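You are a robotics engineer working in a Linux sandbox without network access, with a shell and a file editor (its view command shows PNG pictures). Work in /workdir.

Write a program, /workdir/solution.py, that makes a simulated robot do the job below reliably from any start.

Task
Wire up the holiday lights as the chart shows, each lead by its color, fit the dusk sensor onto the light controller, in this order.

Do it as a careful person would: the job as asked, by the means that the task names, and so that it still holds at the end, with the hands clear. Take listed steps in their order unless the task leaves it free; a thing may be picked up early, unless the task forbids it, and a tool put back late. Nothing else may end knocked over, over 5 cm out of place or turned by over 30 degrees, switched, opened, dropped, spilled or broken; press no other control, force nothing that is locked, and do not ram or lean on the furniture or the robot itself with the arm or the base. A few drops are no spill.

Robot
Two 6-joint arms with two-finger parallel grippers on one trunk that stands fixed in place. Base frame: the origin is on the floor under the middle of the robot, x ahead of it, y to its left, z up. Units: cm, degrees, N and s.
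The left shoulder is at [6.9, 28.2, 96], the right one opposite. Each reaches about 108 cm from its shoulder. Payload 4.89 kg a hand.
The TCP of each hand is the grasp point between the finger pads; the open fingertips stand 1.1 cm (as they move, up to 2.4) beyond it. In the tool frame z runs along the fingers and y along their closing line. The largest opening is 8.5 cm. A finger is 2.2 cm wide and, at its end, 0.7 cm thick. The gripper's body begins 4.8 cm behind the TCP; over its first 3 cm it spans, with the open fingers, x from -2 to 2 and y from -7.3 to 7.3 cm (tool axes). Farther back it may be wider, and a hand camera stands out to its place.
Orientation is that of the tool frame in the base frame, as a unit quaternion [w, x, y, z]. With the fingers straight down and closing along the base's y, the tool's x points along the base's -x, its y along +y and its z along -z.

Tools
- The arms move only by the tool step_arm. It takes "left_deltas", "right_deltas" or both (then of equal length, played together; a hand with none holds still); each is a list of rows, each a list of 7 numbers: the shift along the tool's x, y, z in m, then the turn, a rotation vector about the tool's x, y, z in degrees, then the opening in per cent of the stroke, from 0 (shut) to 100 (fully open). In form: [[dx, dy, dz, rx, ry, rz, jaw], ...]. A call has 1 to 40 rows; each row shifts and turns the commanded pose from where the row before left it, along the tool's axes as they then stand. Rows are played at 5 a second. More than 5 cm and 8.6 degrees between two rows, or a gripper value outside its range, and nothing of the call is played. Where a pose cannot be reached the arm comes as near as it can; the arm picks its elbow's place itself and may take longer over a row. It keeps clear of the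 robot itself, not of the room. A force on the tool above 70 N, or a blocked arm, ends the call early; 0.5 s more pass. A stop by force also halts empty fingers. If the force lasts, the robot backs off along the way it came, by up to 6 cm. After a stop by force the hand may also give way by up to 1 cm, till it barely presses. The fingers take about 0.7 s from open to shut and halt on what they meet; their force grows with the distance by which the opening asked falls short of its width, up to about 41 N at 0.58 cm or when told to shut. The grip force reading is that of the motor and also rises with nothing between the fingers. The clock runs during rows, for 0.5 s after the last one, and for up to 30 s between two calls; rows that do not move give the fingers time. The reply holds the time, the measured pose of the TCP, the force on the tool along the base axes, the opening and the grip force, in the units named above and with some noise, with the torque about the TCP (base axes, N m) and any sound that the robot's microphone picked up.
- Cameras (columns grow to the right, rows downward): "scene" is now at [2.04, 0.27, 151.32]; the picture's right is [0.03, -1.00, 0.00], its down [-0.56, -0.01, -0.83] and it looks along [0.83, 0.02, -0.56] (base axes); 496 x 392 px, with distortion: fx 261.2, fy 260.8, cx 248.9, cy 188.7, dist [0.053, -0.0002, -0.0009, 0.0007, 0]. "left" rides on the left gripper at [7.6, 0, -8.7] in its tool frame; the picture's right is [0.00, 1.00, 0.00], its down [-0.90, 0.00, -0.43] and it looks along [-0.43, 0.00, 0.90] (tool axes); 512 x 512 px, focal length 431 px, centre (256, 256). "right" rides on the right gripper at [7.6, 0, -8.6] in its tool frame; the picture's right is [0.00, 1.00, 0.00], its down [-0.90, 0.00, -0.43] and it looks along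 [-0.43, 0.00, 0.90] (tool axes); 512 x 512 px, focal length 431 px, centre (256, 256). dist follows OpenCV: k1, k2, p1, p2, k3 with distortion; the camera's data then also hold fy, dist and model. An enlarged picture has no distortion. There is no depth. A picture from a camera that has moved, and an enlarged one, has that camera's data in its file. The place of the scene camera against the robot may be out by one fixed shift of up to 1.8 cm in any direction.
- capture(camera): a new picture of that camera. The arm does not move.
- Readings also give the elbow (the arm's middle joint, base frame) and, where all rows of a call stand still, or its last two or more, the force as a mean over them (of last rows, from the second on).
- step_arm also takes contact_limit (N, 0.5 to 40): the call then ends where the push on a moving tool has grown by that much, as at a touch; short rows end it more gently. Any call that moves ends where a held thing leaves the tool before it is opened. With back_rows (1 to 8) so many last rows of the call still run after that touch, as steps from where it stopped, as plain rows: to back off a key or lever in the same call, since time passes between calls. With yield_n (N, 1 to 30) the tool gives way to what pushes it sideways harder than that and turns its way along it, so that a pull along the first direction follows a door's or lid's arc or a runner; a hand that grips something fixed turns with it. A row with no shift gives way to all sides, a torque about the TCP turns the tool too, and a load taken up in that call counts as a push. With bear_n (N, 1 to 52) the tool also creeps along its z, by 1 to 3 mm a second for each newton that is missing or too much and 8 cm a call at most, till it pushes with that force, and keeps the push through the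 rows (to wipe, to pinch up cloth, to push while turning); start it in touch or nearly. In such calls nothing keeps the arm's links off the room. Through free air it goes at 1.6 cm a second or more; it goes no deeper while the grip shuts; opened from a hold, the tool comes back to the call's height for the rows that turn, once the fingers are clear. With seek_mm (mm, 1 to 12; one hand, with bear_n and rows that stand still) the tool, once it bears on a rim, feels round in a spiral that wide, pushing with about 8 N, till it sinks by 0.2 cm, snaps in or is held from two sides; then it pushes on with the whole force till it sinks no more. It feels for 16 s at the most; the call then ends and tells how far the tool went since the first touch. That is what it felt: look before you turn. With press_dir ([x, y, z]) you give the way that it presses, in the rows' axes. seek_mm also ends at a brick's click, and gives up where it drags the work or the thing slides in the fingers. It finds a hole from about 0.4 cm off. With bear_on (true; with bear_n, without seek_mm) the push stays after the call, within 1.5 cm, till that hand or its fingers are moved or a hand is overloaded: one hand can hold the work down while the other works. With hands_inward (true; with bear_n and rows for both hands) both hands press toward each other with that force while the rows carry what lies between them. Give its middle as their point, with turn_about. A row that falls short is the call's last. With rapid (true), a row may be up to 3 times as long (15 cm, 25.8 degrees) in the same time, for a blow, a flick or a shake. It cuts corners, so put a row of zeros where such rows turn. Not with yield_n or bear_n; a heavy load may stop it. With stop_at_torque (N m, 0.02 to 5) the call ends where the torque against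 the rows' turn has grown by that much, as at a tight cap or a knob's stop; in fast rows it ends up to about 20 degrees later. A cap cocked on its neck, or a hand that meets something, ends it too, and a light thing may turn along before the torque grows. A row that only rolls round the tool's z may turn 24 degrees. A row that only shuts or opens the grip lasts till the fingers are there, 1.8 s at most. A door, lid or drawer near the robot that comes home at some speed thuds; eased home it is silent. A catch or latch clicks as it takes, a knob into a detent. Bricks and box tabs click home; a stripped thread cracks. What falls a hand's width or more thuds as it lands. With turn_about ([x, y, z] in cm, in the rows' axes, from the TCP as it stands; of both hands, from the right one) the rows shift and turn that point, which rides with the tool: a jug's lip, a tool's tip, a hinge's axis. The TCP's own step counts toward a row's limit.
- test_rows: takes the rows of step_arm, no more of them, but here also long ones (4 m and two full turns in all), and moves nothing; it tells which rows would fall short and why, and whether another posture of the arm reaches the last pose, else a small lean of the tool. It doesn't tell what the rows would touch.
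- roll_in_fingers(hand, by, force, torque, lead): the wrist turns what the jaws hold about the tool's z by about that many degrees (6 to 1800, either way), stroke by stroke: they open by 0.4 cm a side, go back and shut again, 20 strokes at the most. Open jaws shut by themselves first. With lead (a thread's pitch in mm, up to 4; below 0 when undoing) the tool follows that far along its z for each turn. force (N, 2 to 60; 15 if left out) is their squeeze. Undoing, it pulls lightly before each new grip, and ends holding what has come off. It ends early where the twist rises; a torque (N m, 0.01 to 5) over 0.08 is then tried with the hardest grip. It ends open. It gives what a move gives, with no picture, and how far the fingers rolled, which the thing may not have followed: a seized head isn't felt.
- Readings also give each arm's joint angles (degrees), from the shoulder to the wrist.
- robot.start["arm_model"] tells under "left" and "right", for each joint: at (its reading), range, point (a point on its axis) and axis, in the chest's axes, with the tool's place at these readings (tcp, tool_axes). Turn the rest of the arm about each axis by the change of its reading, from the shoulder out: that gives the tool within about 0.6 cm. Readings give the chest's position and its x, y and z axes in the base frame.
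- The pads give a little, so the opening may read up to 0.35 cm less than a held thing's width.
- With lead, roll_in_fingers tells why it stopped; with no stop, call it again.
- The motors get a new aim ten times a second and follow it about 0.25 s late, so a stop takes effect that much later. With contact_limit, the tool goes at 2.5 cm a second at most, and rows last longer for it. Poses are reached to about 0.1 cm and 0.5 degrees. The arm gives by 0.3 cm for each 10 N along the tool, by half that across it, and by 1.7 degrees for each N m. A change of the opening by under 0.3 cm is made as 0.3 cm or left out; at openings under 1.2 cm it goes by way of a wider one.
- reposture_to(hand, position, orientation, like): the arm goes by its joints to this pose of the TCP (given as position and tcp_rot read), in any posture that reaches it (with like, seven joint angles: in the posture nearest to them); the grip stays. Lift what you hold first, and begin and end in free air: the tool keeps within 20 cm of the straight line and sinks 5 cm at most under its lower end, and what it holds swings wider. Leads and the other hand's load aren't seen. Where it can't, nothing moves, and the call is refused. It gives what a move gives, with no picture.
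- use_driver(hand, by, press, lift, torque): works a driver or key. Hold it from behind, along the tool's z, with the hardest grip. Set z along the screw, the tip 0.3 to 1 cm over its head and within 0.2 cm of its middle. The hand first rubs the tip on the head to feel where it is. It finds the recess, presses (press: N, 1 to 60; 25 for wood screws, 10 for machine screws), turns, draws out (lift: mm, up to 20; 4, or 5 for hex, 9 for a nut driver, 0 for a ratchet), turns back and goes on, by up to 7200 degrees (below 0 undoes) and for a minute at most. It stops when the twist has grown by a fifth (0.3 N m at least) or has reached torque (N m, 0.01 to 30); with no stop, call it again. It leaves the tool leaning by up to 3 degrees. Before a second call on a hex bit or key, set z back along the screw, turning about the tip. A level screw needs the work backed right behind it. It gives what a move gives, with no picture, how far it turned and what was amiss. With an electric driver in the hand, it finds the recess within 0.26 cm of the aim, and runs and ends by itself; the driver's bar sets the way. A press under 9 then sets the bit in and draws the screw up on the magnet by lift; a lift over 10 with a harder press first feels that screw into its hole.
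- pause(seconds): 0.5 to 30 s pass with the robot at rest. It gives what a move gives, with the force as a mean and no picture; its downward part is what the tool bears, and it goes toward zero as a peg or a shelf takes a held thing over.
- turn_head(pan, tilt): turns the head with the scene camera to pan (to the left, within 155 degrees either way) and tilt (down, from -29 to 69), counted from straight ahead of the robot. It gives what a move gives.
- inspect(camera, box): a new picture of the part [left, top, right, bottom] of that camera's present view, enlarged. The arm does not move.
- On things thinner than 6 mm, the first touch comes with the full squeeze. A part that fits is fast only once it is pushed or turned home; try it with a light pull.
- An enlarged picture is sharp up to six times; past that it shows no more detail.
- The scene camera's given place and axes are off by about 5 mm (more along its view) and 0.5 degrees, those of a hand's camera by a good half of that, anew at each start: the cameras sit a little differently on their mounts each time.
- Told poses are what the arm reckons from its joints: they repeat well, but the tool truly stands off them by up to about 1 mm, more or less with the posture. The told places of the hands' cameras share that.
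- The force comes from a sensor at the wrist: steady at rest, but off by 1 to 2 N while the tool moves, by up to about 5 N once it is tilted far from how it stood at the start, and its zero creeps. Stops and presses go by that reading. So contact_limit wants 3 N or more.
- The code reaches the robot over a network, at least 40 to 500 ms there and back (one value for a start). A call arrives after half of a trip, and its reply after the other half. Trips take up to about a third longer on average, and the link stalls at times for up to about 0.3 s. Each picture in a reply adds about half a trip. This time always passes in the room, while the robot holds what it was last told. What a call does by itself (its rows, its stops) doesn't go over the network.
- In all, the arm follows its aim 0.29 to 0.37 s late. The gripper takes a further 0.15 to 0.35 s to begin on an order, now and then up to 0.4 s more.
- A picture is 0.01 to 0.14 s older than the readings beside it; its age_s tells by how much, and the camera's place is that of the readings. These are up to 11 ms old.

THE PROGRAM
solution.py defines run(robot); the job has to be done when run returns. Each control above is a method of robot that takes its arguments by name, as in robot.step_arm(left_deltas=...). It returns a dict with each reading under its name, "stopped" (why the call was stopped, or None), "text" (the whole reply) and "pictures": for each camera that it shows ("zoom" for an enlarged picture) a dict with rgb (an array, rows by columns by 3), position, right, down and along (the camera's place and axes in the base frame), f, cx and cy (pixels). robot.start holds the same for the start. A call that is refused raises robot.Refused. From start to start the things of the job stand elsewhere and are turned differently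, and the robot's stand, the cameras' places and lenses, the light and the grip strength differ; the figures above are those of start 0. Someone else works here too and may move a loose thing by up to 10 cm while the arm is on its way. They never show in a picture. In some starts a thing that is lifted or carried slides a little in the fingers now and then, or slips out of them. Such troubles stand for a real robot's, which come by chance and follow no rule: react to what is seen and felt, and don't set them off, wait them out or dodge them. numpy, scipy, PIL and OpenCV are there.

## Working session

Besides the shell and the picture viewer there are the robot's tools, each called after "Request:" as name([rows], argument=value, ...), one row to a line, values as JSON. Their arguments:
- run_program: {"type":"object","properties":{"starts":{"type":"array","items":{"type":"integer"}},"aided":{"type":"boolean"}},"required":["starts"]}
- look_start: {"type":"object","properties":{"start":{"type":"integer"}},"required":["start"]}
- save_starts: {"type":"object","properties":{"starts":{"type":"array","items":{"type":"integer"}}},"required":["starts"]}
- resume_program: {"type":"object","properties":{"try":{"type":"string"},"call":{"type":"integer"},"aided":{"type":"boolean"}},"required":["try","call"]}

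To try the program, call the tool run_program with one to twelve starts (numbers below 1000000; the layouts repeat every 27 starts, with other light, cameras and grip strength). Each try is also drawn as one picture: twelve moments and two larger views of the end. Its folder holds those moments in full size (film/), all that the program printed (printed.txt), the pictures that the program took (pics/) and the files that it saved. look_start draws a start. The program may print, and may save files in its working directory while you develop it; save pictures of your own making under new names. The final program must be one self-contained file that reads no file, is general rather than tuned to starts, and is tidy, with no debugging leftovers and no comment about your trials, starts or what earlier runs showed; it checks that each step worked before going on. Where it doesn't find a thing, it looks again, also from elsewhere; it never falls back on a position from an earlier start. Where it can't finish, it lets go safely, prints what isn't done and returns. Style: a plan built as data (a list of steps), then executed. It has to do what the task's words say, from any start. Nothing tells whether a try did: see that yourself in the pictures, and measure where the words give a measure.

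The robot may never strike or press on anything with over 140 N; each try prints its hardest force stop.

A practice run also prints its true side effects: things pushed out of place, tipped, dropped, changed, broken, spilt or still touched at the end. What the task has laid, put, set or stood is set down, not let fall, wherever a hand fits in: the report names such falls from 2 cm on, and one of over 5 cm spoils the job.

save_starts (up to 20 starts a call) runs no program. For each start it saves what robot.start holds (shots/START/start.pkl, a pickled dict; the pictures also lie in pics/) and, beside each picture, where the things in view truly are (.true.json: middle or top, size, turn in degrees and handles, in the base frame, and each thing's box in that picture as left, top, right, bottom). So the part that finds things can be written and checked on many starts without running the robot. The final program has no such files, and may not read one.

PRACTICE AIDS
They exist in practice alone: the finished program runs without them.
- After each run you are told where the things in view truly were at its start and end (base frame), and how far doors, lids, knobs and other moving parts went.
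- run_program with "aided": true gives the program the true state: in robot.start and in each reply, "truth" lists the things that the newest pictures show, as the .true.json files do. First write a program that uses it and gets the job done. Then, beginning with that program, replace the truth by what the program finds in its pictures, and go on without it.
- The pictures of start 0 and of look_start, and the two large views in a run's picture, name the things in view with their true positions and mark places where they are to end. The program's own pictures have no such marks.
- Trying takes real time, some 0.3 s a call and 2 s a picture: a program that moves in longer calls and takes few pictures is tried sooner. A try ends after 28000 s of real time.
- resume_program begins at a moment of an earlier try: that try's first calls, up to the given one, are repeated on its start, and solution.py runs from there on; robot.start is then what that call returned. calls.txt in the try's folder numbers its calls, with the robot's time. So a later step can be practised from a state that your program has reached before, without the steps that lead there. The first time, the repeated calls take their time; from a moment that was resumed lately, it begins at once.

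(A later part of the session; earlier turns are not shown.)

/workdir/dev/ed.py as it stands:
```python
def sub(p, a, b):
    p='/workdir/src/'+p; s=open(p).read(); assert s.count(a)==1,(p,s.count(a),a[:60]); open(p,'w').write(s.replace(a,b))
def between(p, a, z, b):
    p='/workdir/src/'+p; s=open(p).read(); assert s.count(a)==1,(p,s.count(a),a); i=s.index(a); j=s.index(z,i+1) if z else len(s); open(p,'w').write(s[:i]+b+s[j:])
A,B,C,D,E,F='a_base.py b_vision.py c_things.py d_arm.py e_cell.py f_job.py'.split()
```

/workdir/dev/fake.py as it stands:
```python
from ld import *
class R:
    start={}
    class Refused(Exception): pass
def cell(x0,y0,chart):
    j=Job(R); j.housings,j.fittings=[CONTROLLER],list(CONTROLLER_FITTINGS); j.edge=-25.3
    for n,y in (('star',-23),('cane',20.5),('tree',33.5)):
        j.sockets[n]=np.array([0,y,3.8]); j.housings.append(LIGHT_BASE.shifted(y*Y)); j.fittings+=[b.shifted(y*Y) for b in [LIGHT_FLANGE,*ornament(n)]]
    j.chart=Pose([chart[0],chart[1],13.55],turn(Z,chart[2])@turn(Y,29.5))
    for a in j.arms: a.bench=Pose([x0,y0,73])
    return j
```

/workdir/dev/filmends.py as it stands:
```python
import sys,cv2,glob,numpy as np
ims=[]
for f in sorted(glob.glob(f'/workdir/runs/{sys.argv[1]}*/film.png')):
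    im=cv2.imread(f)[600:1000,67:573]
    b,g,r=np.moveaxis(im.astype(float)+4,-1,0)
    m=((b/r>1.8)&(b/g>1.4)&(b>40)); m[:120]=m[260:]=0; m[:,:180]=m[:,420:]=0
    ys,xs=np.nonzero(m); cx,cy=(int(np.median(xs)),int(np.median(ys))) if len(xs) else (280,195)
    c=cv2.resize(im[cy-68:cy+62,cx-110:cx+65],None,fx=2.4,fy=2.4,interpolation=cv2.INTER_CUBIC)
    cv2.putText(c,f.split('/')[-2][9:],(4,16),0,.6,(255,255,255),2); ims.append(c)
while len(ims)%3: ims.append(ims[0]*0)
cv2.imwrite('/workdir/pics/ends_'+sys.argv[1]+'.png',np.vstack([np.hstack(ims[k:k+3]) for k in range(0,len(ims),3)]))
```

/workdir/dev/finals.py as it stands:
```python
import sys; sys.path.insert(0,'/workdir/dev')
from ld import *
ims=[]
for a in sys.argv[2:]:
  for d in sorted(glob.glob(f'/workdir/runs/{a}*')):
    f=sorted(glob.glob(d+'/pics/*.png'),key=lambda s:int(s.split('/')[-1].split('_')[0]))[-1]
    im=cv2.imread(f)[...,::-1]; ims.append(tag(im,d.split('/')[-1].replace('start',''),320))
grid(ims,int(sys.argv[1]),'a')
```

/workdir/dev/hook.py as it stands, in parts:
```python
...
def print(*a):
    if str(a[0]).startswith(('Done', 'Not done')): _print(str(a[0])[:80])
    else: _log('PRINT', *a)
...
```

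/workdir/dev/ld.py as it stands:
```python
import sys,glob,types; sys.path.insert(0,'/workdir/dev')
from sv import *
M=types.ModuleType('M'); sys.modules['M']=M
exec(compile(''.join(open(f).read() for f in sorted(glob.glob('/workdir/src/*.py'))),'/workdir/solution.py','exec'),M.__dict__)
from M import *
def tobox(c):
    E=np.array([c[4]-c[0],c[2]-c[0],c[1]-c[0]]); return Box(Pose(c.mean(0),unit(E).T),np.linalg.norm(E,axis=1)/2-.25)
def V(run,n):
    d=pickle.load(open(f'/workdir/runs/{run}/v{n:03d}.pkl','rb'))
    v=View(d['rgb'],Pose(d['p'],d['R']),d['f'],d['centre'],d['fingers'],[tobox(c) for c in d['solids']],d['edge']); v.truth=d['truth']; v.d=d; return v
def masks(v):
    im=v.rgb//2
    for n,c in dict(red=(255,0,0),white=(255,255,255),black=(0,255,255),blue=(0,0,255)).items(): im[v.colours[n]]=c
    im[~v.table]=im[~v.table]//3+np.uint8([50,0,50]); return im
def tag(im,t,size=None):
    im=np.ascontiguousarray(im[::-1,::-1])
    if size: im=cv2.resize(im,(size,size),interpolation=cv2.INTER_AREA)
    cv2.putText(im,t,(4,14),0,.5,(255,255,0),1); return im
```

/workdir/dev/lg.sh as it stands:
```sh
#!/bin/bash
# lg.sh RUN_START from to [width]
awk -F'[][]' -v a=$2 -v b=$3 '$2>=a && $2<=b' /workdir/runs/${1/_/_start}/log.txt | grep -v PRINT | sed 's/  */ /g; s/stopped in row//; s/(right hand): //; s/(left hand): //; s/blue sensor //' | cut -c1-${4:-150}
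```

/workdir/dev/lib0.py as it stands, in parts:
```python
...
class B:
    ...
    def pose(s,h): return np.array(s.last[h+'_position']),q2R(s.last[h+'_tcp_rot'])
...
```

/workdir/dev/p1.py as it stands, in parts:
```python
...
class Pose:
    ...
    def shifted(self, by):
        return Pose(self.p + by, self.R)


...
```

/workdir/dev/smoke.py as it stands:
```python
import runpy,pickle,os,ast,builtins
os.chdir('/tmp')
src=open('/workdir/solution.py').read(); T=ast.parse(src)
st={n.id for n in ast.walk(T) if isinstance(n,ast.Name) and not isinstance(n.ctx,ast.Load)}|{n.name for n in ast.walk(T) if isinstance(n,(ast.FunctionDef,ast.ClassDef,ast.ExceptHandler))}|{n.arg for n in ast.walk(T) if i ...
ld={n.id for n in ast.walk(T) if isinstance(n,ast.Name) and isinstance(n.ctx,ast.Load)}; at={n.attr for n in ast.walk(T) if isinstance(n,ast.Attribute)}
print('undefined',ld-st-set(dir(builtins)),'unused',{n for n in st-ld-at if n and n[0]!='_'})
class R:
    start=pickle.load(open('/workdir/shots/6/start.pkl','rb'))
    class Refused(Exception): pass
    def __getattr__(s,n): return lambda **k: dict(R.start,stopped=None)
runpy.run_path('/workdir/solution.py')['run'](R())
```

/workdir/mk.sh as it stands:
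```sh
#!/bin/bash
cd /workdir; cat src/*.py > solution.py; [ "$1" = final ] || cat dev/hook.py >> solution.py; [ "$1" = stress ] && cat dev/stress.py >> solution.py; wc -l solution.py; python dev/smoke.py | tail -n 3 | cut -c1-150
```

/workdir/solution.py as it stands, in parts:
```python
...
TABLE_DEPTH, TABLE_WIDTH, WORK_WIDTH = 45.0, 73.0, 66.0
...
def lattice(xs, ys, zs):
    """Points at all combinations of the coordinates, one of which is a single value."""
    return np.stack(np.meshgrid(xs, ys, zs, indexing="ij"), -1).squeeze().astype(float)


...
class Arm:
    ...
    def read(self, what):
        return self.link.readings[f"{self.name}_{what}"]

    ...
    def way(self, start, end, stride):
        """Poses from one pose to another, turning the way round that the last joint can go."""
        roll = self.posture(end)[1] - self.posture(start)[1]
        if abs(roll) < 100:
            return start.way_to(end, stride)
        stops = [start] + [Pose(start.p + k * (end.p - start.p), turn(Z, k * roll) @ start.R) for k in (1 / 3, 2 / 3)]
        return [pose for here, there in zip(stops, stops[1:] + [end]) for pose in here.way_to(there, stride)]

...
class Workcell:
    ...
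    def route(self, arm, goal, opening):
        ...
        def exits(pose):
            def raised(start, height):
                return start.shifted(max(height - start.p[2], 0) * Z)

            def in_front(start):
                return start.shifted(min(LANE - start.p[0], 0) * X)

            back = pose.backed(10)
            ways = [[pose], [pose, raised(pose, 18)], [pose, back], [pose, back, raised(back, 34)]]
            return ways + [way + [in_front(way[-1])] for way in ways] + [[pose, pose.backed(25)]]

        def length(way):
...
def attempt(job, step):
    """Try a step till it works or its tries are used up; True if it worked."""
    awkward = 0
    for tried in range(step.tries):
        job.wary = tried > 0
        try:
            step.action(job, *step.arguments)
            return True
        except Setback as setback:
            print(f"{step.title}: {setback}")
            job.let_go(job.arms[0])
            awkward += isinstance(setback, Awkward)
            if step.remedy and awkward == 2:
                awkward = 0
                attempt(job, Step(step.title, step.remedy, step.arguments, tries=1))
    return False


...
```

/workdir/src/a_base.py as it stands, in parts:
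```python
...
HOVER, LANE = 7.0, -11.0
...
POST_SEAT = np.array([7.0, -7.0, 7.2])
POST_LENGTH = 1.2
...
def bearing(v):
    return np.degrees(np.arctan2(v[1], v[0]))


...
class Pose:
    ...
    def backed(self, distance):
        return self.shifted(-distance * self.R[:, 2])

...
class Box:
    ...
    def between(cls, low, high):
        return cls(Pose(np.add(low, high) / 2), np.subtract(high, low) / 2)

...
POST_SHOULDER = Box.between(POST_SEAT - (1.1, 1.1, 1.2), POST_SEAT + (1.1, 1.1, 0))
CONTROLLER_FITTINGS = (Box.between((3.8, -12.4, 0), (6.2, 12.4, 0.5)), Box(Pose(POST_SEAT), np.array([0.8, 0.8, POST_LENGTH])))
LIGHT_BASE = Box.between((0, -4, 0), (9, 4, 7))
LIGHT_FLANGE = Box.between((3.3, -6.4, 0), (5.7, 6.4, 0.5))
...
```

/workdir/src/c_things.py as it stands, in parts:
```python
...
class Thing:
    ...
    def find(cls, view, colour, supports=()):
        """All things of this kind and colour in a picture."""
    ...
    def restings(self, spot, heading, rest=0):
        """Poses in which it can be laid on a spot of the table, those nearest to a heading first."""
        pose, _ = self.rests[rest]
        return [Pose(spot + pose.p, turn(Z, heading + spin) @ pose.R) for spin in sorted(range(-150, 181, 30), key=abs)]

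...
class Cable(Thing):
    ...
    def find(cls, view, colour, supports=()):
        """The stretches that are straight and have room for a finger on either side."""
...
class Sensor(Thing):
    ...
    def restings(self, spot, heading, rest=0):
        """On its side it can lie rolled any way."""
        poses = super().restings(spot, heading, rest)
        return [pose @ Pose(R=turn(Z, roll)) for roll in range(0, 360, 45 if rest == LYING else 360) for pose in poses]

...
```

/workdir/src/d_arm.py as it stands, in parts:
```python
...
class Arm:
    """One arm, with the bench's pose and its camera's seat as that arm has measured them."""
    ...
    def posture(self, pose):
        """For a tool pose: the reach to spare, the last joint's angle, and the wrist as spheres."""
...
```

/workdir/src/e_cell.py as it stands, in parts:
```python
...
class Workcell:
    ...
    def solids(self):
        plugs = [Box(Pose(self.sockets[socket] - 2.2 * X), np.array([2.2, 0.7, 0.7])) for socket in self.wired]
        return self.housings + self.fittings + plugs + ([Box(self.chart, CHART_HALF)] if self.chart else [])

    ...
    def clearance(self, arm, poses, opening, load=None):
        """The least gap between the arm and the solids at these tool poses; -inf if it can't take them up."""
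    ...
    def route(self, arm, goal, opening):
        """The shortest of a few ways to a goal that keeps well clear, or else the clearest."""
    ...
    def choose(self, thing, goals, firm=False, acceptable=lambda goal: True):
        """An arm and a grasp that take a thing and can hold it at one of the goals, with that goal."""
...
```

Request:
run_program(starts=[1143,1144,1151,1328,1331])

```text
start 1143: the program ran to its end; ended at 946 s after 401 calls; force stops 0; side effects: none; picture: runs/039_start1143/film.png
truly, at the start (base frame, cm): red lead middle [66.4, 9.0, 73.3]; red plug middle [78.4, 15.8, 73.7], turned -107.0 degrees; red plug middle [72.6, -3.3, 73.7], turned -107.0 degrees; white lead middle [64.3, 18.8, 73.4]; white plug middle [72.6, 29.9, 73.7], turned -83.0 degrees; white plug middle [75.1, 10.0, 73.7], turned -84.0 degrees; black lead middle [66.2, -24.3, 73.3]; black plug middle [73.0, -12.3, 73.7], turned -76.0 degrees; black plug middle [77.9, -31.7, 73.7], turned -76.0 degrees; light controller middle [88.0, 5.0, 77.2], turned -90.0 degrees
truly, at the end (base frame, cm): red lead middle [73.9, 24.5, 75.1]; red plug middle [81.6, 38.5, 76.8], turned -90.0 degrees; red plug middle [81.6, 11.0, 76.8], turned -90.0 degrees; white lead middle [74.2, -9.0, 74.7]; white plug middle [81.6, -18.0, 76.8], turned -90.0 degrees; white plug middle [81.6, 5.0, 76.8], turned -89.0 degrees; black lead middle [75.1, 14.3, 74.7]; black plug middle [81.5, -1.0, 76.7], turned -90.0 degrees; black plug middle [81.6, 25.5, 76.8], turned -90.0 degrees; light controller middle [88.0, 5.0, 77.2], turned -90.0 degrees
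Done.

start 1144: the program ran to its end; ended at 1144 s after 467 calls; force stops 0; side effects: none; picture: runs/039_start1144/film.png
truly, at the start (base frame, cm): red lead middle [62.5, 3.7, 73.3]; red plug middle [66.7, 16.9, 73.7], turned -64.0 degrees; red plug middle [75.5, -1.1, 73.7], turned -64.0 degrees; white lead middle [65.3, 39.1, 73.3]; white plug middle [78.4, 43.5, 73.7], turned -118.0 degrees; white plug middle [69.0, 25.8, 73.7], turned -118.0 degrees; black lead middle [73.7, -29.4, 73.3]; black plug middle [77.9, -16.2, 73.7], turned -64.0 degrees; black plug middle [86.7, -34.2, 73.7], turned -64.0 degrees; light controller middle [88.0, 5.0, 77.2], turned -90.0 degrees; dusk sensor middle [76.5, -29.0, 74.4], turned -117.0 degrees
truly, at the end (base frame, cm): red lead middle [73.9, 24.5, 75.1]; white lead middle [74.0, -8.7, 75.0]; white plug middle [81.6, -18.0, 76.7], turned -90.0 degrees; white plug middle [81.6, 5.0, 76.8], turned -89.0 degrees; black lead middle [74.7, 14.2, 74.8]; black plug middle [81.6, -1.0, 76.8], turned -91.0 degrees; light controller middle [88.0, 5.0, 77.2], turned -90.0 degrees
Done.

start 1151: the program ran to its end; ended at 943 s after 371 calls; force stops 0; side effects: none; picture: runs/039_start1151/film.png
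truly, at the start (base frame, cm): red lead middle [73.8, 4.8, 73.3]; red plug middle [84.0, 14.1, 73.7], turned -94.0 degrees; red plug middle [82.7, -5.8, 73.7], turned -94.0 degrees; white lead middle [68.0, 34.1, 73.3]; white plug middle [80.3, 40.5, 73.7], turned -109.0 degrees; white plug middle [73.9, 21.6, 73.7], turned -109.0 degrees; black lead middle [75.4, -31.2, 73.3]; black plug middle [79.6, -18.0, 73.7], turned -64.0 degrees; black plug middle [88.3, -36.0, 73.7], turned -64.0 degrees; light controller middle [93.0, 5.0, 77.2], turned -90.0 degrees
truly, at the end (base frame, cm): red lead middle [78.9, 24.5, 75.0]; white lead middle [80.2, -4.7, 76.6]; white plug middle [86.6, -18.0, 76.8], turned -91.0 degrees; white plug middle [86.6, 4.9, 76.8], turned -89.0 degrees; black lead middle [79.7, 14.0, 74.8]; black plug middle [86.6, -1.0, 76.8], turned -91.0 degrees; light controller middle [93.0, 5.0, 77.2], turned -90.0 degrees
Done.

start 1328: the program ran to its end; ended at 1041 s after 354 calls; force stops 0; side effects: none; picture: runs/039_start1328/film.png
truly, at the start (base frame, cm): red lead middle [66.5, -5.6, 73.3]; red plug middle [73.1, 6.5, 73.7], turned -75.0 degrees; red plug middle [78.3, -12.8, 73.7], turned -75.0 degrees; white lead middle [65.2, 19.4, 73.3]; white plug middle [68.4, 32.8, 73.7], turned -60.0 degrees; white plug middle [78.5, 15.6, 73.7], turned -60.0 degrees; black lead middle [71.0, -28.3, 73.3]; black plug middle [79.4, -17.2, 73.7], turned -83.0 degrees; black plug middle [81.7, -37.1, 73.7], turned -83.0 degrees; light controller middle [88.0, 0.0, 77.2], turned -90.0 degrees
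truly, at the end (base frame, cm): red lead middle [73.9, 19.3, 75.0]; white lead middle [74.3, -14.1, 74.7]; white plug middle [81.5, -23.0, 76.8], turned -90.0 degrees; black lead middle [74.7, 9.2, 74.8]; light controller middle [88.0, 0.0, 77.2], turned -90.0 degrees
Done.

start 1331: the program ran to its end; ended at 1248 s after 517 calls; force stops 0; side effects: hl sensor tipped; picture: runs/039_start1331/film.png
truly, at the start (base frame, cm): red lead middle [69.1, 6.3, 73.3]; red plug middle [81.3, 12.8, 73.7], turned -108.0 degrees; red plug middle [75.0, -6.2, 73.7], turned -108.0 degrees; white lead middle [68.4, 27.9, 73.3]; white plug middle [74.1, 40.5, 73.7], turned -71.0 degrees; white plug middle [80.7, 21.6, 73.7], turned -71.0 degrees; black lead middle [79.0, -21.6, 73.3]; black plug middle [86.4, -10.0, 73.7], turned -79.0 degrees; black plug middle [90.3, -29.6, 73.7], turned -79.0 degrees; light controller middle [93.0, 5.0, 77.2], turned -90.0 degrees; dusk sensor middle [83.3, -17.4, 74.4], turned 81.0 degrees
truly, at the end (base frame, cm): red lead middle [78.9, 24.5, 75.0]; white lead middle [77.8, -7.4, 75.0]; white plug middle [86.6, -18.0, 76.8], turned -90.0 degrees; black lead middle [79.7, 14.2, 75.0]; black plug middle [86.6, -1.0, 76.8], turned -91.0 degrees; black plug middle [86.6, 25.5, 76.8], turned -90.0 degrees; light controller middle [93.0, 5.0, 77.2], turned -90.0 degrees
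Not done: fit the dusk sensor
```

```bash
cd /workdir; cp bak/solution_038.py solution.py; python dev/sum.py 039 | grep -v 'slipped out.*; *$' | cut -c1-200; for s in 1143 1144 1151 1328 1331; do echo $s; grep 'found blue' runs/039_start$s/log.txt | tail -n 2; done
```

```text
039_start1143 ^^ok1 ^ok1 ^^ok1 ^ok1 ^^ok1 ^ok1 ^
  !672 v58 fit dusk sensor: INJECT A [ -3. -34.   7.]; 
  !675 v58 fit dusk sensor: the blue sensor slipped out of the fingers; ^
  !702 v60 fit dusk sensor: INJECT A [ -7. -33.  17.]; 
  !706 v60 fit dusk sensor: the blue sensor slipped out of the fingers; ^^^
  !827 v68 fit dusk sensor: INJECT A [-7. -7. 18.]; 
  !856 v72 fit dusk sensor: the fingers did not get hold of the blue sensor; ^ok1
039_start1144 ^^ok1 ^ok1 ^^ok1 ^ok1 ^^ok1 ^ok1 ^
  !648 v58 fit dusk sensor: INJECT A [ -1. -32.  11.]; 
  !651 v58 fit dusk sensor: the blue sensor slipped out of the fingers; ^^
  !732 v63 fit dusk sensor: INJECT A [ -6. -22.  11.]; 
  !735 v63 fit dusk sensor: the blue sensor slipped out of the fingers; ^^^
  !850 v71 fit dusk sensor: INJECT A [ -4. -23.  13.]; 
  !853 v71 fit dusk sensor: the blue sensor slipped out of the fingers; ^^
  !937 v77 fit dusk sensor: INJECT A [ -6. -17.  15.]; 
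  !940 v77 fit dusk sensor: the blue sensor slipped out of the fingers; ^^^ok1
039_start1151 ^ok1 ^^ok1 ^^ok1 ^ok1 ^^ok1 ^ok1 
  !693 v56 fit dusk sensor: the blue sensor slipped out of the fingers; ^(re63)^^
  !836 v65 fit dusk sensor: INJECT A [  2. -11.  21.]; 
  !840 v65 fit dusk sensor: the blue sensor slipped out of the fingers; ^ok1
039_start1328 ^ok1 ^ok1 ^^ok1 ^ok1 ^^ok1 ^ok1 ^^
  !823 v58 fit dusk sensor: INJECT A [-7. -7. 18.]; 
  !827 v58 fit dusk sensor: the blue sensor slipped out of the fingers; ^^
  !929 v64 fit dusk sensor: INJECT A [ -3. -24.  13.]; 
  !933 v64 fit dusk sensor: the blue sensor slipped out of the fingers; ^ok1
039_start1331 ^^^ok1 ^ok1 ^^ok1 ^ok1 ^^ok1 ^ok1 ^
  !721 v60 fit dusk sensor: INJECT A [ -0. -38.  17.]; 
  !724 v60 fit dusk sensor: the blue sensor slipped out of the fingers; ^^
  !798 v66 fit dusk sensor: INJECT A [  0. -34.  18.]; 
  !802 v66 fit dusk sensor: the blue sensor slipped out of the fingers; (re70)^^^
  !933 v75 fit dusk sensor: INJECT A [  2. -13.  21.]; 
  !936 v75 fit dusk sensor: the blue sensor slipped out of the fingers; ^^^^
  !1114 v88 fit dusk sensor: INJECT A [ -0. -40.  17.]; 
  !1129 v90 fit dusk sensor: there is no clear way for the arm; 
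  !1138 v92 fit dusk sensor: no grasp suits the blue sensor; 
  !1146 v94 fit dusk sensor: there is no clear way for the arm; + + 
  !1178 v100 fit dusk sensor: no grasp suits the blue sensor; 
  !1186 v102 fit dusk sensor: there is no clear way for the arm; 
  !1194 v104 fit dusk sensor: no grasp suits the blue sensor; + + 
  !1211 v110 fit dusk sensor: there is no clear way for the arm; + 
  !1230 v114 fit dusk sensor: no grasp suits the blue sensor; + + +
1143
[931]    found blue sensor [ 7.01 -6.95  8.6 ] hd0 up1 mis0.09
[942]    found blue sensor [ 6.92 -6.94  8.6 ] hd0 up1 mis0.13
1144
[1128]    found blue sensor [ 7.   -6.96  8.6 ] hd0 up1 mis0.08
[1140]    found blue sensor [ 6.93 -6.98  8.6 ] hd0 up1 mis0.11
1151
[926]    found blue sensor [ 6.94 -6.93  8.6 ] hd0 up1 mis0.08
[938]    found blue sensor [ 6.89 -7.05  8.6 ] hd0 up1 mis0.15
1328
[1030]    found blue sensor [ 6.93 -7.03  8.6 ] hd0 up1 mis0.08
[1034]    found blue sensor [ 6.96 -6.98  8.6 ] hd0 up1 mis0.08
1331
[1237]    found blue sensor [ 14.42 -36.37   1.7 ] hd145 up0 mis0.07
[1242]    found blue sensor [ 14.38 -36.35   1.7 ] hd145 up0 mis0.05
```

```bash
cd /workdir; dev/lg.sh 039_1331 1114 1147 | head -30; cat > /tmp/t20.py <<'E'
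import sys,time; sys.path.insert(0,'/workdir/dev')
from fake import *
np.set_printoptions(precision=2,suppress=True)
def ps(p): return f"{p.p} hd{bearing(-p.R[:,0]):.0f} z{p.R[:,2]}"
v=V('039_start1331',90); ch=v.solids[-1].pose
j=cell(88,5,(0,0,0)); j.chart=ch; print(ch.p); j.arms.reverse()
s=Sensor.find(V('039_start1331',89),'blue')[0]; print(s.pose.p,s.pose.R[:,2])
a=j.arms[0]; cur=Pose(*v.d['tool']); Arm.pose=property(lambda self:cur)
for rest in (0,1):
    c=j.choose(s,s.restings(np.array([-12,-47,0.]),0,rest))
    if not c: print(rest,None); continue
    g=c[1].backed(HOVER); print(rest,c[0].name,ps(c[1]),a.posture(c[1])[:2],a.posture(g)[:2],j.clearance(a,[g],4.6))
    for b in (5,10,25): print(b,np.round(a.posture(g.backed(b))[:2],1),j.clearance(a,[g.backed(b)],4.6))
    for d in (-5*X,-10*X,-20*X,-10*Y,-10*X-10*Y,10*Z): print(d,np.round(a.posture(g.shifted(d))[:2],1),round(j.clearance(a,[g.shifted(d)],4.6),1))
    try: print([ps(p) for p in j.route(a,g,4.6)])
    except Setback as e: print(e)
E
python /tmp/t20.py
```

```text
[32.93 -9.13 13.55]
[ 14.36 -36.31   1.7 ] [-0.83  0.56  0.  ]
0 None
1 right [ 13.92 -36.21   3.52] hd-14 z[ 0.33 -0.08 -0.94] (np.float64(3.1235848506717474), np.float64(-12.601865850436665)) (np.float64(5.088869922978375), np.float64(-12.95298933844301)) 0.4591321282794927
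5 [  6.1 -13.2] -0.009132525925579116
10 [  6.8 -13.5] -1.1199910651214098
25 [  7.  -14.4] 5.953749270832081
[-5. -0. -0.] [ 10.1 -13. ] -0.5
[-10.  -0.  -0.] [ 15. -13.] 4.0
[-20.  -0.  -0.] [ 25. -13.] 8.2
[ -0. -10.  -0.] [ 6.  -6.6] 8.2
[-10. -10.  -0.] [16.1 -5.8] 8.2
[ 0.  0. 10.] [  3.6 -13. ] 1.7
there is no clear way for the armbash: dev/lg.sh: No such file or directory
```

```bash
cd /workdir/dev; ls | tr '\n' ' '; cat > /tmp/e1.py <<'E'
from ed import *
sub(E,'''            return ways + [way + [in_front(way[-1])] for way in ways] + [[pose, pose.backed(25)]]
''','''            farther = [pose.backed(25), pose.shifted(10 * Y), pose.shifted(-10 * Y)]
            return ways + [way + [in_front(way[-1])] for way in ways] + [[pose, stop] for stop in farther]
''')
sub(F,'''        except Setback as setback:
            print(f"{step.title}: {setback}")
''','''        except (Setback, ValueError, cv2.error) as setback:  # the last two come from pictures that make no sense
            print(f"{step.title}: {setback}")
''')
sub(A,'''CONTROLLER_FITTINGS = (Box.between((3.8, -12.4, 0), (6.2, 12.4, 0.5)), Box(Pose(POST_SEAT), np.array([0.8, 0.8, POST_LENGTH])))
''','''POST = Box(Pose(POST_SEAT), np.array([0.8, 0.8, POST_LENGTH]))
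CONTROLLER_FITTINGS = (Box.between((3.8, -12.4, 0), (6.2, 12.4, 0.5)), POST)
''')
E
PYTHONPATH=. python /tmp/e1.py; cd ..; echo; python /tmp/t20.py | tail -n 1; ./mk.sh final; awk 'length>120{print FILENAME":"FNR": "length": "$0}' src/*.py; grep -n '#' solution.py | grep -v -- '-----' | cut -c1-150; grep -n -i 'trial\|earlier\|debug\|truth\|start [0-9]' solution.py; tail -c 60 src/a_base.py | od -c | tail -3
```

```text
drops.py e1.py e2.py e3.py e4.py e5.py ed.py ends.py fake.py filmends.py finals.py geo.py hook.py ld.py lib0.py lib1.py mkresume.py mont.py p1.py pushes.py resume.py sens.py senset.py show.py smoke.py stress.py sum.py sv.py t10.py t6.py x1.py x2.py 
['[ 11.6  -45.64  10.1 ] hd-14 z[ 0.33 -0.08 -0.94]', '[ 11.6  -35.64  10.1 ] hd-14 z[ 0.33 -0.08 -0.94]']
1617 solution.py
calibrate the left hand: the controller is not seen
calibrate the left hand: the controller is not seen
Not done: calibrate the left hand; calibrate the right hand; survey the bench; measure the star's socket; measure the cane's socket; measure the tree'
src/d_arm.py:65: 122:         centres = [(last + middle) / 2, middle - 2 * axis] + [middle + k * self.side * across for k in (0, 5, 10, 14, 18)]
src/e_cell.py:158: 121:         spots = lattice(np.arange(self.edge + 5, 14, 1.5), np.arange(-WORK_WIDTH, WORK_WIDTH + 1, 2.0), 0).reshape(-1, 3)
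src/f_job.py:216: 121:         """Carry a lead's second plug out till the cable is nearly straight, so that no loop stays before the sockets."""
22:# The hand, in the tool frame.
27:# The arm: where the left one's first two axes meet, and its lengths from there to the TCP.
33:TILT_DRIFT = 5.0  # how much the force reading may change for each radian that the tool tilts
35:# Ways of working: the distance for hovering, the x of the lane for carrying leads, and forces.
40:# How far from the middle socket things are looked for, along x and y, and how far along y they are put.
43:# The controller.
49:# The leads. A plug's frame lies in the middle of its body, with x along the pin.
51:LEAD_LENGTH, LEAD_SPAN = 40.0, 30.0  # the second is what it spans with slack to spare
56:# The dusk sensor. Its frame lies in the middle of its blue body, with z through the dome.
62:# The lights, by the colour that they and their pictures on the chart have.
66:# Their wire figures, as upright slabs: half the width, the foot and the top of each.
70:# The chart, from the middle of its sheet: the rows' heights, and the columns of drawn plugs and of lights.
607:        swing = 30 if len(guesses) > 1 else 0  # a single guess stands for a round outline
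827:        self.strain = np.zeros(3)  # how far the commanded pose has been driven past the measured one
829:        self.load = None  # the thing in the fingers, with its pose in the tool frame
830:        self.origin = None  # the pose in which that thing lay
938:        self.arms = [Arm(self.link, "left"), Arm(self.link, "right")]  # the one last at work comes first
952:    # Moving
1019:    # Looking
1093:    # Taking and putting
1264:        self.runs = {}  # for each lead's colour, the two sockets that the chart gives it
1266:        self.wary = False  # whether the step in hand has met a setback
1590:        except (Setback, ValueError, cv2.error) as setback:  # the last two come from pictures that make no sense
0000040   e   l       +       c   o   n   n   e   c   t   o   r       +
0000060       c   a   m   e   r   a   )  \n  \n  \n  \n
0000074
```

```bash
cd /workdir/dev; cat > /tmp/e1.py <<'E'
from ed import *
sub(D,'''        centres = [(last + middle) / 2, middle - 2 * axis] + [middle + k * self.side * across for k in (0, 5, 10, 14, 18)]
''','''        crossbar = [middle + k * self.side * across for k in (0, 5, 10, 14, 18)]
        centres = [(last + middle) / 2, middle - 2 * axis] + crossbar
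''')
sub(E,'''        spots = lattice(np.arange(self.edge + 5, 14, 1.5), np.arange(-WORK_WIDTH, WORK_WIDTH + 1, 2.0), 0).reshape(-1, 3)
''','''        xs, ys = np.arange(self.edge + 5, 14, 1.5), np.arange(-WORK_WIDTH, WORK_WIDTH + 1, 2.0)
        spots = lattice(xs, ys, 0).reshape(-1, 3)
''')
sub(F,'''"""Carry a lead's second plug out till the cable is nearly straight, so that no loop stays before the sockets."""''',
 '''"""Carry a lead's second plug out till the cable is nearly straight, to leave no loop before the sockets."""''')
E
PYTHONPATH=. python /tmp/e1.py; cd ..; python - <<'E'
import glob
fs=sorted(glob.glob('src/*.py'))
for f in fs:
    s=open(f).read().rstrip('\n'); open(f,'w').write(s+('\n' if f==fs[-1] else '\n\n\n'))
E
./mk.sh final | head -1; python dev/smoke.py | head -3 | cut -c1-120; awk 'length>120' solution.py | wc -l; grep -c 'INJECT\|pickle\|open(' solution.py; diff bak/solution_038.py solution.py | grep -c '^[<>]'; cp solution.py bak/solution_040.py
```

```text
1618 solution.py
undefined set() unused set()
calibrate the left hand: the controller is not seen
calibrate the left hand: the controller is not seen
0
0
17
```

Request:
run_program(starts=[2001,2003,2005,2007,2009,2011,2013,2015,2017,2019,2021,2023])

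```text
start 2001: the program ran to its end; ended at 758 s after 280 calls; force stops 0; side effects: none; picture: runs/040_start2001/film.png
truly, at the start (base frame, cm): red lead middle [63.2, -1.3, 73.3]; red plug middle [73.7, 6.1, 73.7], turned -97.0 degrees; red plug middle [71.2, -13.7, 73.7], turned -97.0 degrees; white lead middle [65.1, 27.1, 73.3]; white plug middle [77.6, 33.1, 73.7], turned -111.0 degrees; white plug middle [70.5, 14.4, 73.7], turned -111.0 degrees; black lead middle [57.6, -26.0, 72.7]; black plug middle [62.8, -13.2, 73.7], turned -69.0 degrees; black plug middle [70.1, -31.8, 73.7], turned -69.0 degrees; light controller middle [88.0, 0.0, 77.2], turned -90.0 degrees; dusk sensor middle [77.6, -23.9, 74.4], turned 126.0 degrees
truly, at the end (base frame, cm): red lead middle [73.9, 20.2, 74.8]; red plug middle [81.6, 33.5, 76.8], turned -90.0 degrees; red plug middle [81.6, 6.0, 76.8], turned -90.0 degrees; white lead middle [73.4, -9.8, 76.6]; white plug middle [81.6, -23.0, 76.8], turned -90.0 degrees; white plug middle [81.6, 0.0, 76.8], turned -90.0 degrees; black lead middle [74.7, 9.2, 74.9]; black plug middle [81.6, -6.0, 76.8], turned -91.0 degrees; black plug middle [81.6, 20.5, 76.8], turned -90.0 degrees; light controller middle [88.0, 0.0, 77.2], turned -90.0 degrees
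Done.

start 2003: the program ran to its end; ended at 751 s after 300 calls; force stops 0; side effects: none; picture: runs/040_start2003/film.png
truly, at the start (base frame, cm): red lead middle [66.5, -5.6, 73.3]; red plug middle [73.1, 6.5, 73.7], turned -75.0 degrees; white lead middle [65.2, 19.4, 73.3]; white plug middle [68.4, 32.9, 73.7], turned -60.0 degrees; white plug middle [78.5, 15.6, 73.7], turned -60.0 degrees; black lead middle [71.1, -28.2, 73.3]; black plug middle [79.4, -17.2, 73.7], turned -83.0 degrees; black plug middle [81.7, -37.0, 73.7], turned -83.0 degrees; light controller middle [88.0, 0.0, 77.2], turned -90.0 degrees
truly, at the end (base frame, cm): red lead middle [73.9, 19.5, 75.1]; white lead middle [74.4, -14.3, 74.7]; white plug middle [81.6, -23.0, 76.8], turned -90.0 degrees; black lead middle [74.8, 9.2, 74.8]; light controller middle [88.0, 0.0, 77.2], turned -90.0 degrees
Done.

start 2005: the program ran to its end; ended at 747 s after 279 calls; force stops 0; side effects: none; picture: runs/040_start2005/film.png
truly, at the start (base frame, cm): red lead middle [66.3, -4.0, 73.3]; red plug middle [74.4, 7.1, 73.7], turned -82.0 degrees; red plug middle [77.1, -12.7, 73.7], turned -82.0 degrees; white lead middle [67.3, 27.8, 73.3]; white plug middle [77.5, 37.1, 73.7], turned -94.0 degrees; white plug middle [76.1, 17.1, 73.7], turned -94.0 degrees; black lead middle [56.2, -26.1, 72.7]; black plug middle [65.3, -15.7, 73.7], turned -88.0 degrees; black plug middle [66.1, -35.7, 73.7], turned -88.0 degrees; light controller middle [88.0, 0.0, 77.2], turned -90.0 degrees; dusk sensor middle [79.6, -40.6, 74.4], turned 139.0 degrees
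truly, at the end (base frame, cm): red lead middle [73.9, 19.5, 75.1]; white lead middle [72.9, -12.4, 75.3]; white plug middle [81.6, -23.0, 76.8], turned -90.0 degrees; black lead middle [74.6, 9.2, 74.9]; black plug middle [81.6, -6.0, 76.8], turned -91.0 degrees; light controller middle [88.0, 0.0, 77.2], turned -90.0 degrees
Done.

start 2007: the program ran to its end; ended at 778 s after 298 calls; force stops 0; side effects: none; picture: runs/040_start2007/film.png
truly, at the start (base frame, cm): red lead middle [66.4, 9.0, 73.3]; red plug middle [78.4, 15.8, 73.7], turned -107.0 degrees; red plug middle [72.6, -3.3, 73.7], turned -107.0 degrees; white lead middle [64.3, 18.8, 73.4]; white plug middle [72.6, 29.9, 73.7], turned -83.0 degrees; white plug middle [75.1, 10.0, 73.7], turned -84.0 degrees; black lead middle [66.2, -24.3, 73.3]; black plug middle [73.0, -12.3, 73.7], turned -76.0 degrees; black plug middle [77.9, -31.7, 73.7], turned -76.0 degrees; light controller middle [88.0, 5.0, 77.2], turned -90.0 degrees; dusk sensor middle [93.9, -28.6, 74.4], turned -171.0 degrees
truly, at the end (base frame, cm): red lead middle [74.0, 24.5, 75.0]; red plug middle [81.6, 38.5, 76.8], turned -90.0 degrees; white lead middle [73.8, -9.0, 74.8]; white plug middle [81.5, -18.0, 76.8], turned -90.0 degrees; white plug middle [81.6, 4.9, 76.8], turned -89.0 degrees; black lead middle [74.8, 14.2, 74.9]; black plug middle [81.6, -1.0, 76.8], turned -91.0 degrees; light controller middle [88.0, 5.0, 77.2], turned -90.0 degrees
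Done.

start 2009: the program ran to its end; ended at 768 s after 281 calls; force stops 0; side effects: none; picture: runs/040_start2009/film.png
truly, at the start (base frame, cm): red lead middle [65.0, 3.0, 73.3]; red plug middle [77.1, 9.7, 73.7], turned -107.0 degrees; red plug middle [71.1, -9.4, 73.7], turned -107.0 degrees; white lead middle [67.0, 32.9, 73.3]; white plug middle [78.6, 40.4, 73.7], turned -104.0 degrees; white plug middle [73.9, 21.0, 73.7], turned -104.0 degrees; black lead middle [66.7, -20.2, 73.3]; black plug middle [78.6, -11.2, 73.7], turned -103.0 degrees; black plug middle [74.2, -30.7, 73.7], turned -103.0 degrees; light controller middle [88.0, 0.0, 77.2], turned -90.0 degrees
truly, at the end (base frame, cm): red lead middle [73.8, 19.5, 75.0]; white lead middle [78.3, -7.9, 77.8]; white plug middle [81.5, -22.9, 76.8], turned -93.0 degrees; black lead middle [74.7, 8.8, 74.9]; black plug middle [81.6, -6.0, 76.8], turned -91.0 degrees; light controller middle [88.0, 0.0, 77.2], turned -90.0 degrees
Done.

start 2011: the program ran to its end; ended at 859 s after 322 calls; force stops 0; side effects: none; picture: runs/040_start2011/film.png
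truly, at the start (base frame, cm): red lead middle [66.5, 8.8, 73.3]; red plug middle [73.1, 21.0, 73.7], turned -75.0 degrees; red plug middle [78.4, 1.7, 73.7], turned -75.0 degrees; white lead middle [58.0, 17.0, 72.9]; white plug middle [67.8, 26.7, 73.7], turned -92.0 degrees; white plug middle [67.1, 6.7, 73.7], turned -92.0 degrees; black lead middle [73.8, -29.3, 73.3]; black plug middle [77.4, -15.9, 73.7], turned -61.0 degrees; black plug middle [87.0, -33.5, 73.7], turned -61.0 degrees; light controller middle [88.0, 0.0, 77.2], turned -90.0 degrees
truly, at the end (base frame, cm): red lead middle [73.9, 19.5, 75.1]; white lead middle [74.0, -14.0, 74.8]; white plug middle [81.6, -23.0, 76.8], turned -90.0 degrees; white plug middle [81.6, -0.1, 76.8], turned -89.0 degrees; black lead middle [74.7, 9.2, 74.8]; light controller middle [88.0, 0.0, 77.2], turned -90.0 degrees
Done.

start 2013: the program ran to its end; ended at 740 s after 292 calls; force stops 0; side effects: none; picture: runs/040_start2013/film.png
truly, at the start (base frame, cm): red lead middle [68.0, -0.6, 73.3]; red plug middle [78.6, 8.3, 73.7], turned -96.0 degrees; red plug middle [76.5, -11.6, 73.7], turned -96.0 degrees; white lead middle [60.1, 28.1, 73.2]; white plug middle [73.4, 32.0, 73.7], turned -120.0 degrees; white plug middle [63.5, 14.6, 73.7], turned -120.0 degrees; black lead middle [66.1, -37.0, 73.3]; black plug middle [69.5, -23.7, 73.7], turned -61.0 degrees; black plug middle [79.3, -41.1, 73.7], turned -61.0 degrees; light controller middle [88.0, -5.0, 77.2], turned -90.0 degrees
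truly, at the end (base frame, cm): red lead middle [73.8, 14.5, 75.0]; red plug middle [81.6, 28.5, 76.8], turned -89.0 degrees; red plug middle [81.6, 1.0, 76.8], turned -91.0 degrees; white lead middle [73.6, -18.4, 75.0]; white plug middle [81.6, -5.0, 76.8], turned -89.0 degrees; black lead middle [74.6, 4.1, 74.9]; black plug middle [81.6, -11.0, 76.8], turned -91.0 degrees; light controller middle [88.0, -5.0, 77.2], turned -90.0 degrees
Done.

start 2015: the program ran to its end; ended at 792 s after 283 calls; force stops 0; side effects: none; picture: runs/040_start2015/film.png
truly, at the start (base frame, cm): red lead middle [73.8, 4.8, 73.3]; red plug middle [84.0, 14.1, 73.7], turned -94.0 degrees; red plug middle [82.7, -5.8, 73.7], turned -94.0 degrees; white lead middle [68.0, 34.1, 73.3]; white plug middle [80.3, 40.5, 73.7], turned -109.0 degrees; white plug middle [73.9, 21.6, 73.7], turned -109.0 degrees; black lead middle [75.4, -31.2, 73.3]; black plug middle [79.6, -18.0, 73.7], turned -64.0 degrees; black plug middle [88.3, -36.0, 73.7], turned -64.0 degrees; light controller middle [93.0, 5.0, 77.2], turned -90.0 degrees
truly, at the end (base frame, cm): red lead middle [78.9, 24.5, 74.8]; white lead middle [78.6, -8.6, 74.8]; white plug middle [86.6, -18.0, 76.8], turned -90.0 degrees; white plug middle [86.5, 4.9, 76.8], turned -89.0 degrees; black lead middle [79.6, 14.1, 74.9]; black plug middle [86.5, -1.0, 76.8], turned -91.0 degrees; light controller middle [93.0, 5.0, 77.2], turned -90.0 degrees
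Done.

start 2017: the program ran to its end; ended at 899 s after 320 calls; force stops 0; side effects: none; picture: runs/040_start2017/film.png
truly, at the start (base frame, cm): red lead middle [62.3, -0.4, 73.3]; red plug middle [70.9, 10.6, 73.7], turned -84.0 degrees; red plug middle [72.9, -9.3, 73.7], turned -84.0 degrees; white lead middle [65.3, 16.9, 73.3]; white plug middle [68.9, 30.2, 73.7], turned -62.0 degrees; white plug middle [78.5, 12.7, 73.7], turned -62.0 degrees; black lead middle [63.6, -27.1, 73.3]; black plug middle [72.3, -16.4, 73.7], turned -85.0 degrees; black plug middle [74.0, -36.4, 73.7], turned -85.0 degrees; light controller middle [88.0, 0.0, 77.2], turned -90.0 degrees
truly, at the end (base frame, cm): red lead middle [73.7, 19.9, 75.0]; red plug middle [81.6, 33.5, 76.8], turned 90.0 degrees; red plug middle [81.6, 6.0, 76.8], turned 90.0 degrees; white lead middle [74.3, -12.5, 75.8]; white plug middle [81.6, -23.0, 76.8], turned -91.0 degrees; white plug middle [81.6, 0.0, 76.8], turned -89.0 degrees; black lead middle [74.6, 9.1, 74.9]; black plug middle [81.6, -6.0, 76.8], turned -91.0 degrees; black plug middle [81.6, 20.5, 76.8], turned -90.0 degrees; light controller middle [88.0, 0.0, 77.2], turned -90.0 degrees
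plug the red lead into output 1: the red plug is not seen from close by
Done.

start 2019: the program ran to its end; ended at 740 s after 267 calls; force stops 0; side effects: none; picture: runs/040_start2019/film.png
truly, at the start (base frame, cm): red lead middle [65.8, 4.4, 73.3]; red plug middle [70.4, 16.4, 73.7], turned -63.0 degrees; red plug middle [79.5, -1.4, 73.7], turned -63.0 degrees; white lead middle [56.8, 31.4, 72.8]; white plug middle [65.6, 42.1, 73.7], turned -86.0 degrees; white plug middle [67.0, 22.1, 73.7], turned -86.0 degrees; black lead middle [57.7, -11.8, 72.9]; black plug middle [69.6, -4.8, 73.7], turned -106.0 degrees; black plug middle [64.1, -24.0, 73.7], turned -106.0 degrees; light controller middle [88.0, 10.0, 77.2], turned -90.0 degrees; dusk sensor middle [87.7, -24.2, 74.4], turned 11.0 degrees
truly, at the end (base frame, cm): red lead middle [73.9, 30.2, 74.9]; red plug middle [81.6, 16.0, 76.8], turned -91.0 degrees; white lead middle [73.2, -3.2, 74.9]; white plug middle [81.6, -13.0, 76.8], turned -90.0 degrees; white plug middle [81.6, 9.9, 76.8], turned -89.0 degrees; black lead middle [74.6, 19.1, 74.9]; black plug middle [81.6, 4.0, 76.8], turned -91.0 degrees; light controller middle [88.0, 10.0, 77.2], turned -90.0 degrees
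Done.

start 2021: the program ran to its end; ended at 1460 s after 517 calls; force stops 0; side effects: none; picture: runs/040_start2021/film.png
truly, at the start (base frame, cm): red lead middle [63.5, 9.1, 73.3]; red plug middle [76.9, 12.4, 73.7], turned -123.0 degrees; red plug middle [66.1, -4.4, 73.7], turned -123.0 degrees; white lead middle [58.0, 17.3, 73.1]; white plug middle [68.6, 26.2, 73.7], turned -96.0 degrees; white plug middle [66.4, 6.3, 73.7], turned -97.0 degrees; black lead middle [60.4, -12.0, 73.2]; black plug middle [73.5, -7.3, 73.7], turned -117.0 degrees; black plug middle [64.5, -25.2, 73.7], turned -117.0 degrees; light controller middle [88.0, 0.0, 77.2], turned -90.0 degrees
truly, at the end (base frame, cm): red lead middle [76.9, 19.8, 77.7]; red plug middle [81.5, 6.1, 76.8], turned 87.0 degrees; red plug middle [81.6, 33.4, 76.8], turned -92.0 degrees; white lead middle [75.6, -11.3, 75.5]; white plug middle [81.5, -0.1, 76.8], turned -88.0 degrees; white plug middle [81.5, -23.0, 76.8], turned -90.0 degrees; black lead middle [73.5, 7.3, 75.7]; black plug middle [81.6, -6.0, 76.8], turned 90.0 degrees; light controller middle [88.0, 0.0, 77.2], turned -90.0 degrees
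uncover the white plug for output 2: the white plug is held back
plug the white lead into output 2: the white plug did not go home
Done.

start 2023: the program ran to its end; ended at 878 s after 316 calls; force stops 0; side effects: none; picture: runs/040_start2023/film.png
truly, at the start (base frame, cm): red lead middle [62.1, -3.5, 73.3]; red plug middle [71.1, 7.0, 73.7], turned -87.0 degrees; red plug middle [72.2, -13.0, 73.7], turned -87.0 degrees; white lead middle [67.4, 14.8, 73.3]; white plug middle [75.6, 26.0, 73.7], turned -83.0 degrees; white plug middle [78.2, 6.1, 73.7], turned -83.0 degrees; black lead middle [72.6, -32.9, 73.3]; black plug middle [78.3, -20.3, 73.7], turned -71.0 degrees; black plug middle [84.9, -39.3, 73.7], turned -71.0 degrees; light controller middle [88.0, 0.0, 77.2], turned -90.0 degrees; dusk sensor middle [91.7, -35.4, 74.4], turned -122.0 degrees
truly, at the end (base frame, cm): red lead middle [73.9, 19.8, 75.3]; white lead middle [79.8, -9.5, 77.0]; white plug middle [81.6, -23.0, 76.8], turned -91.0 degrees; black lead middle [74.8, 9.1, 74.7]; black plug middle [81.3, -6.0, 76.9], turned -90.0 degrees; light controller middle [88.0, 0.0, 77.2], turned -90.0 degrees
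fit the dusk sensor: the blue sensor slipped out of the fingers
Done.
```

```bash
cd /workdir; python dev/filmends.py 040; python dev/finals.py 4 040; cp pics/a.png pics/finals_040.png; ls runs/040_start2023/pics | tail -n 12 | tr '\n' ' '; cmp solution.py runs/040_start2023/solution.py && echo same
```

```text
314_right.json 314_right.png 317_right.json 317_right.png 327_right.json 327_right.png 330_right.json 330_right.png 360_right.json 360_right.png 363_right.json 363_right.png same
```

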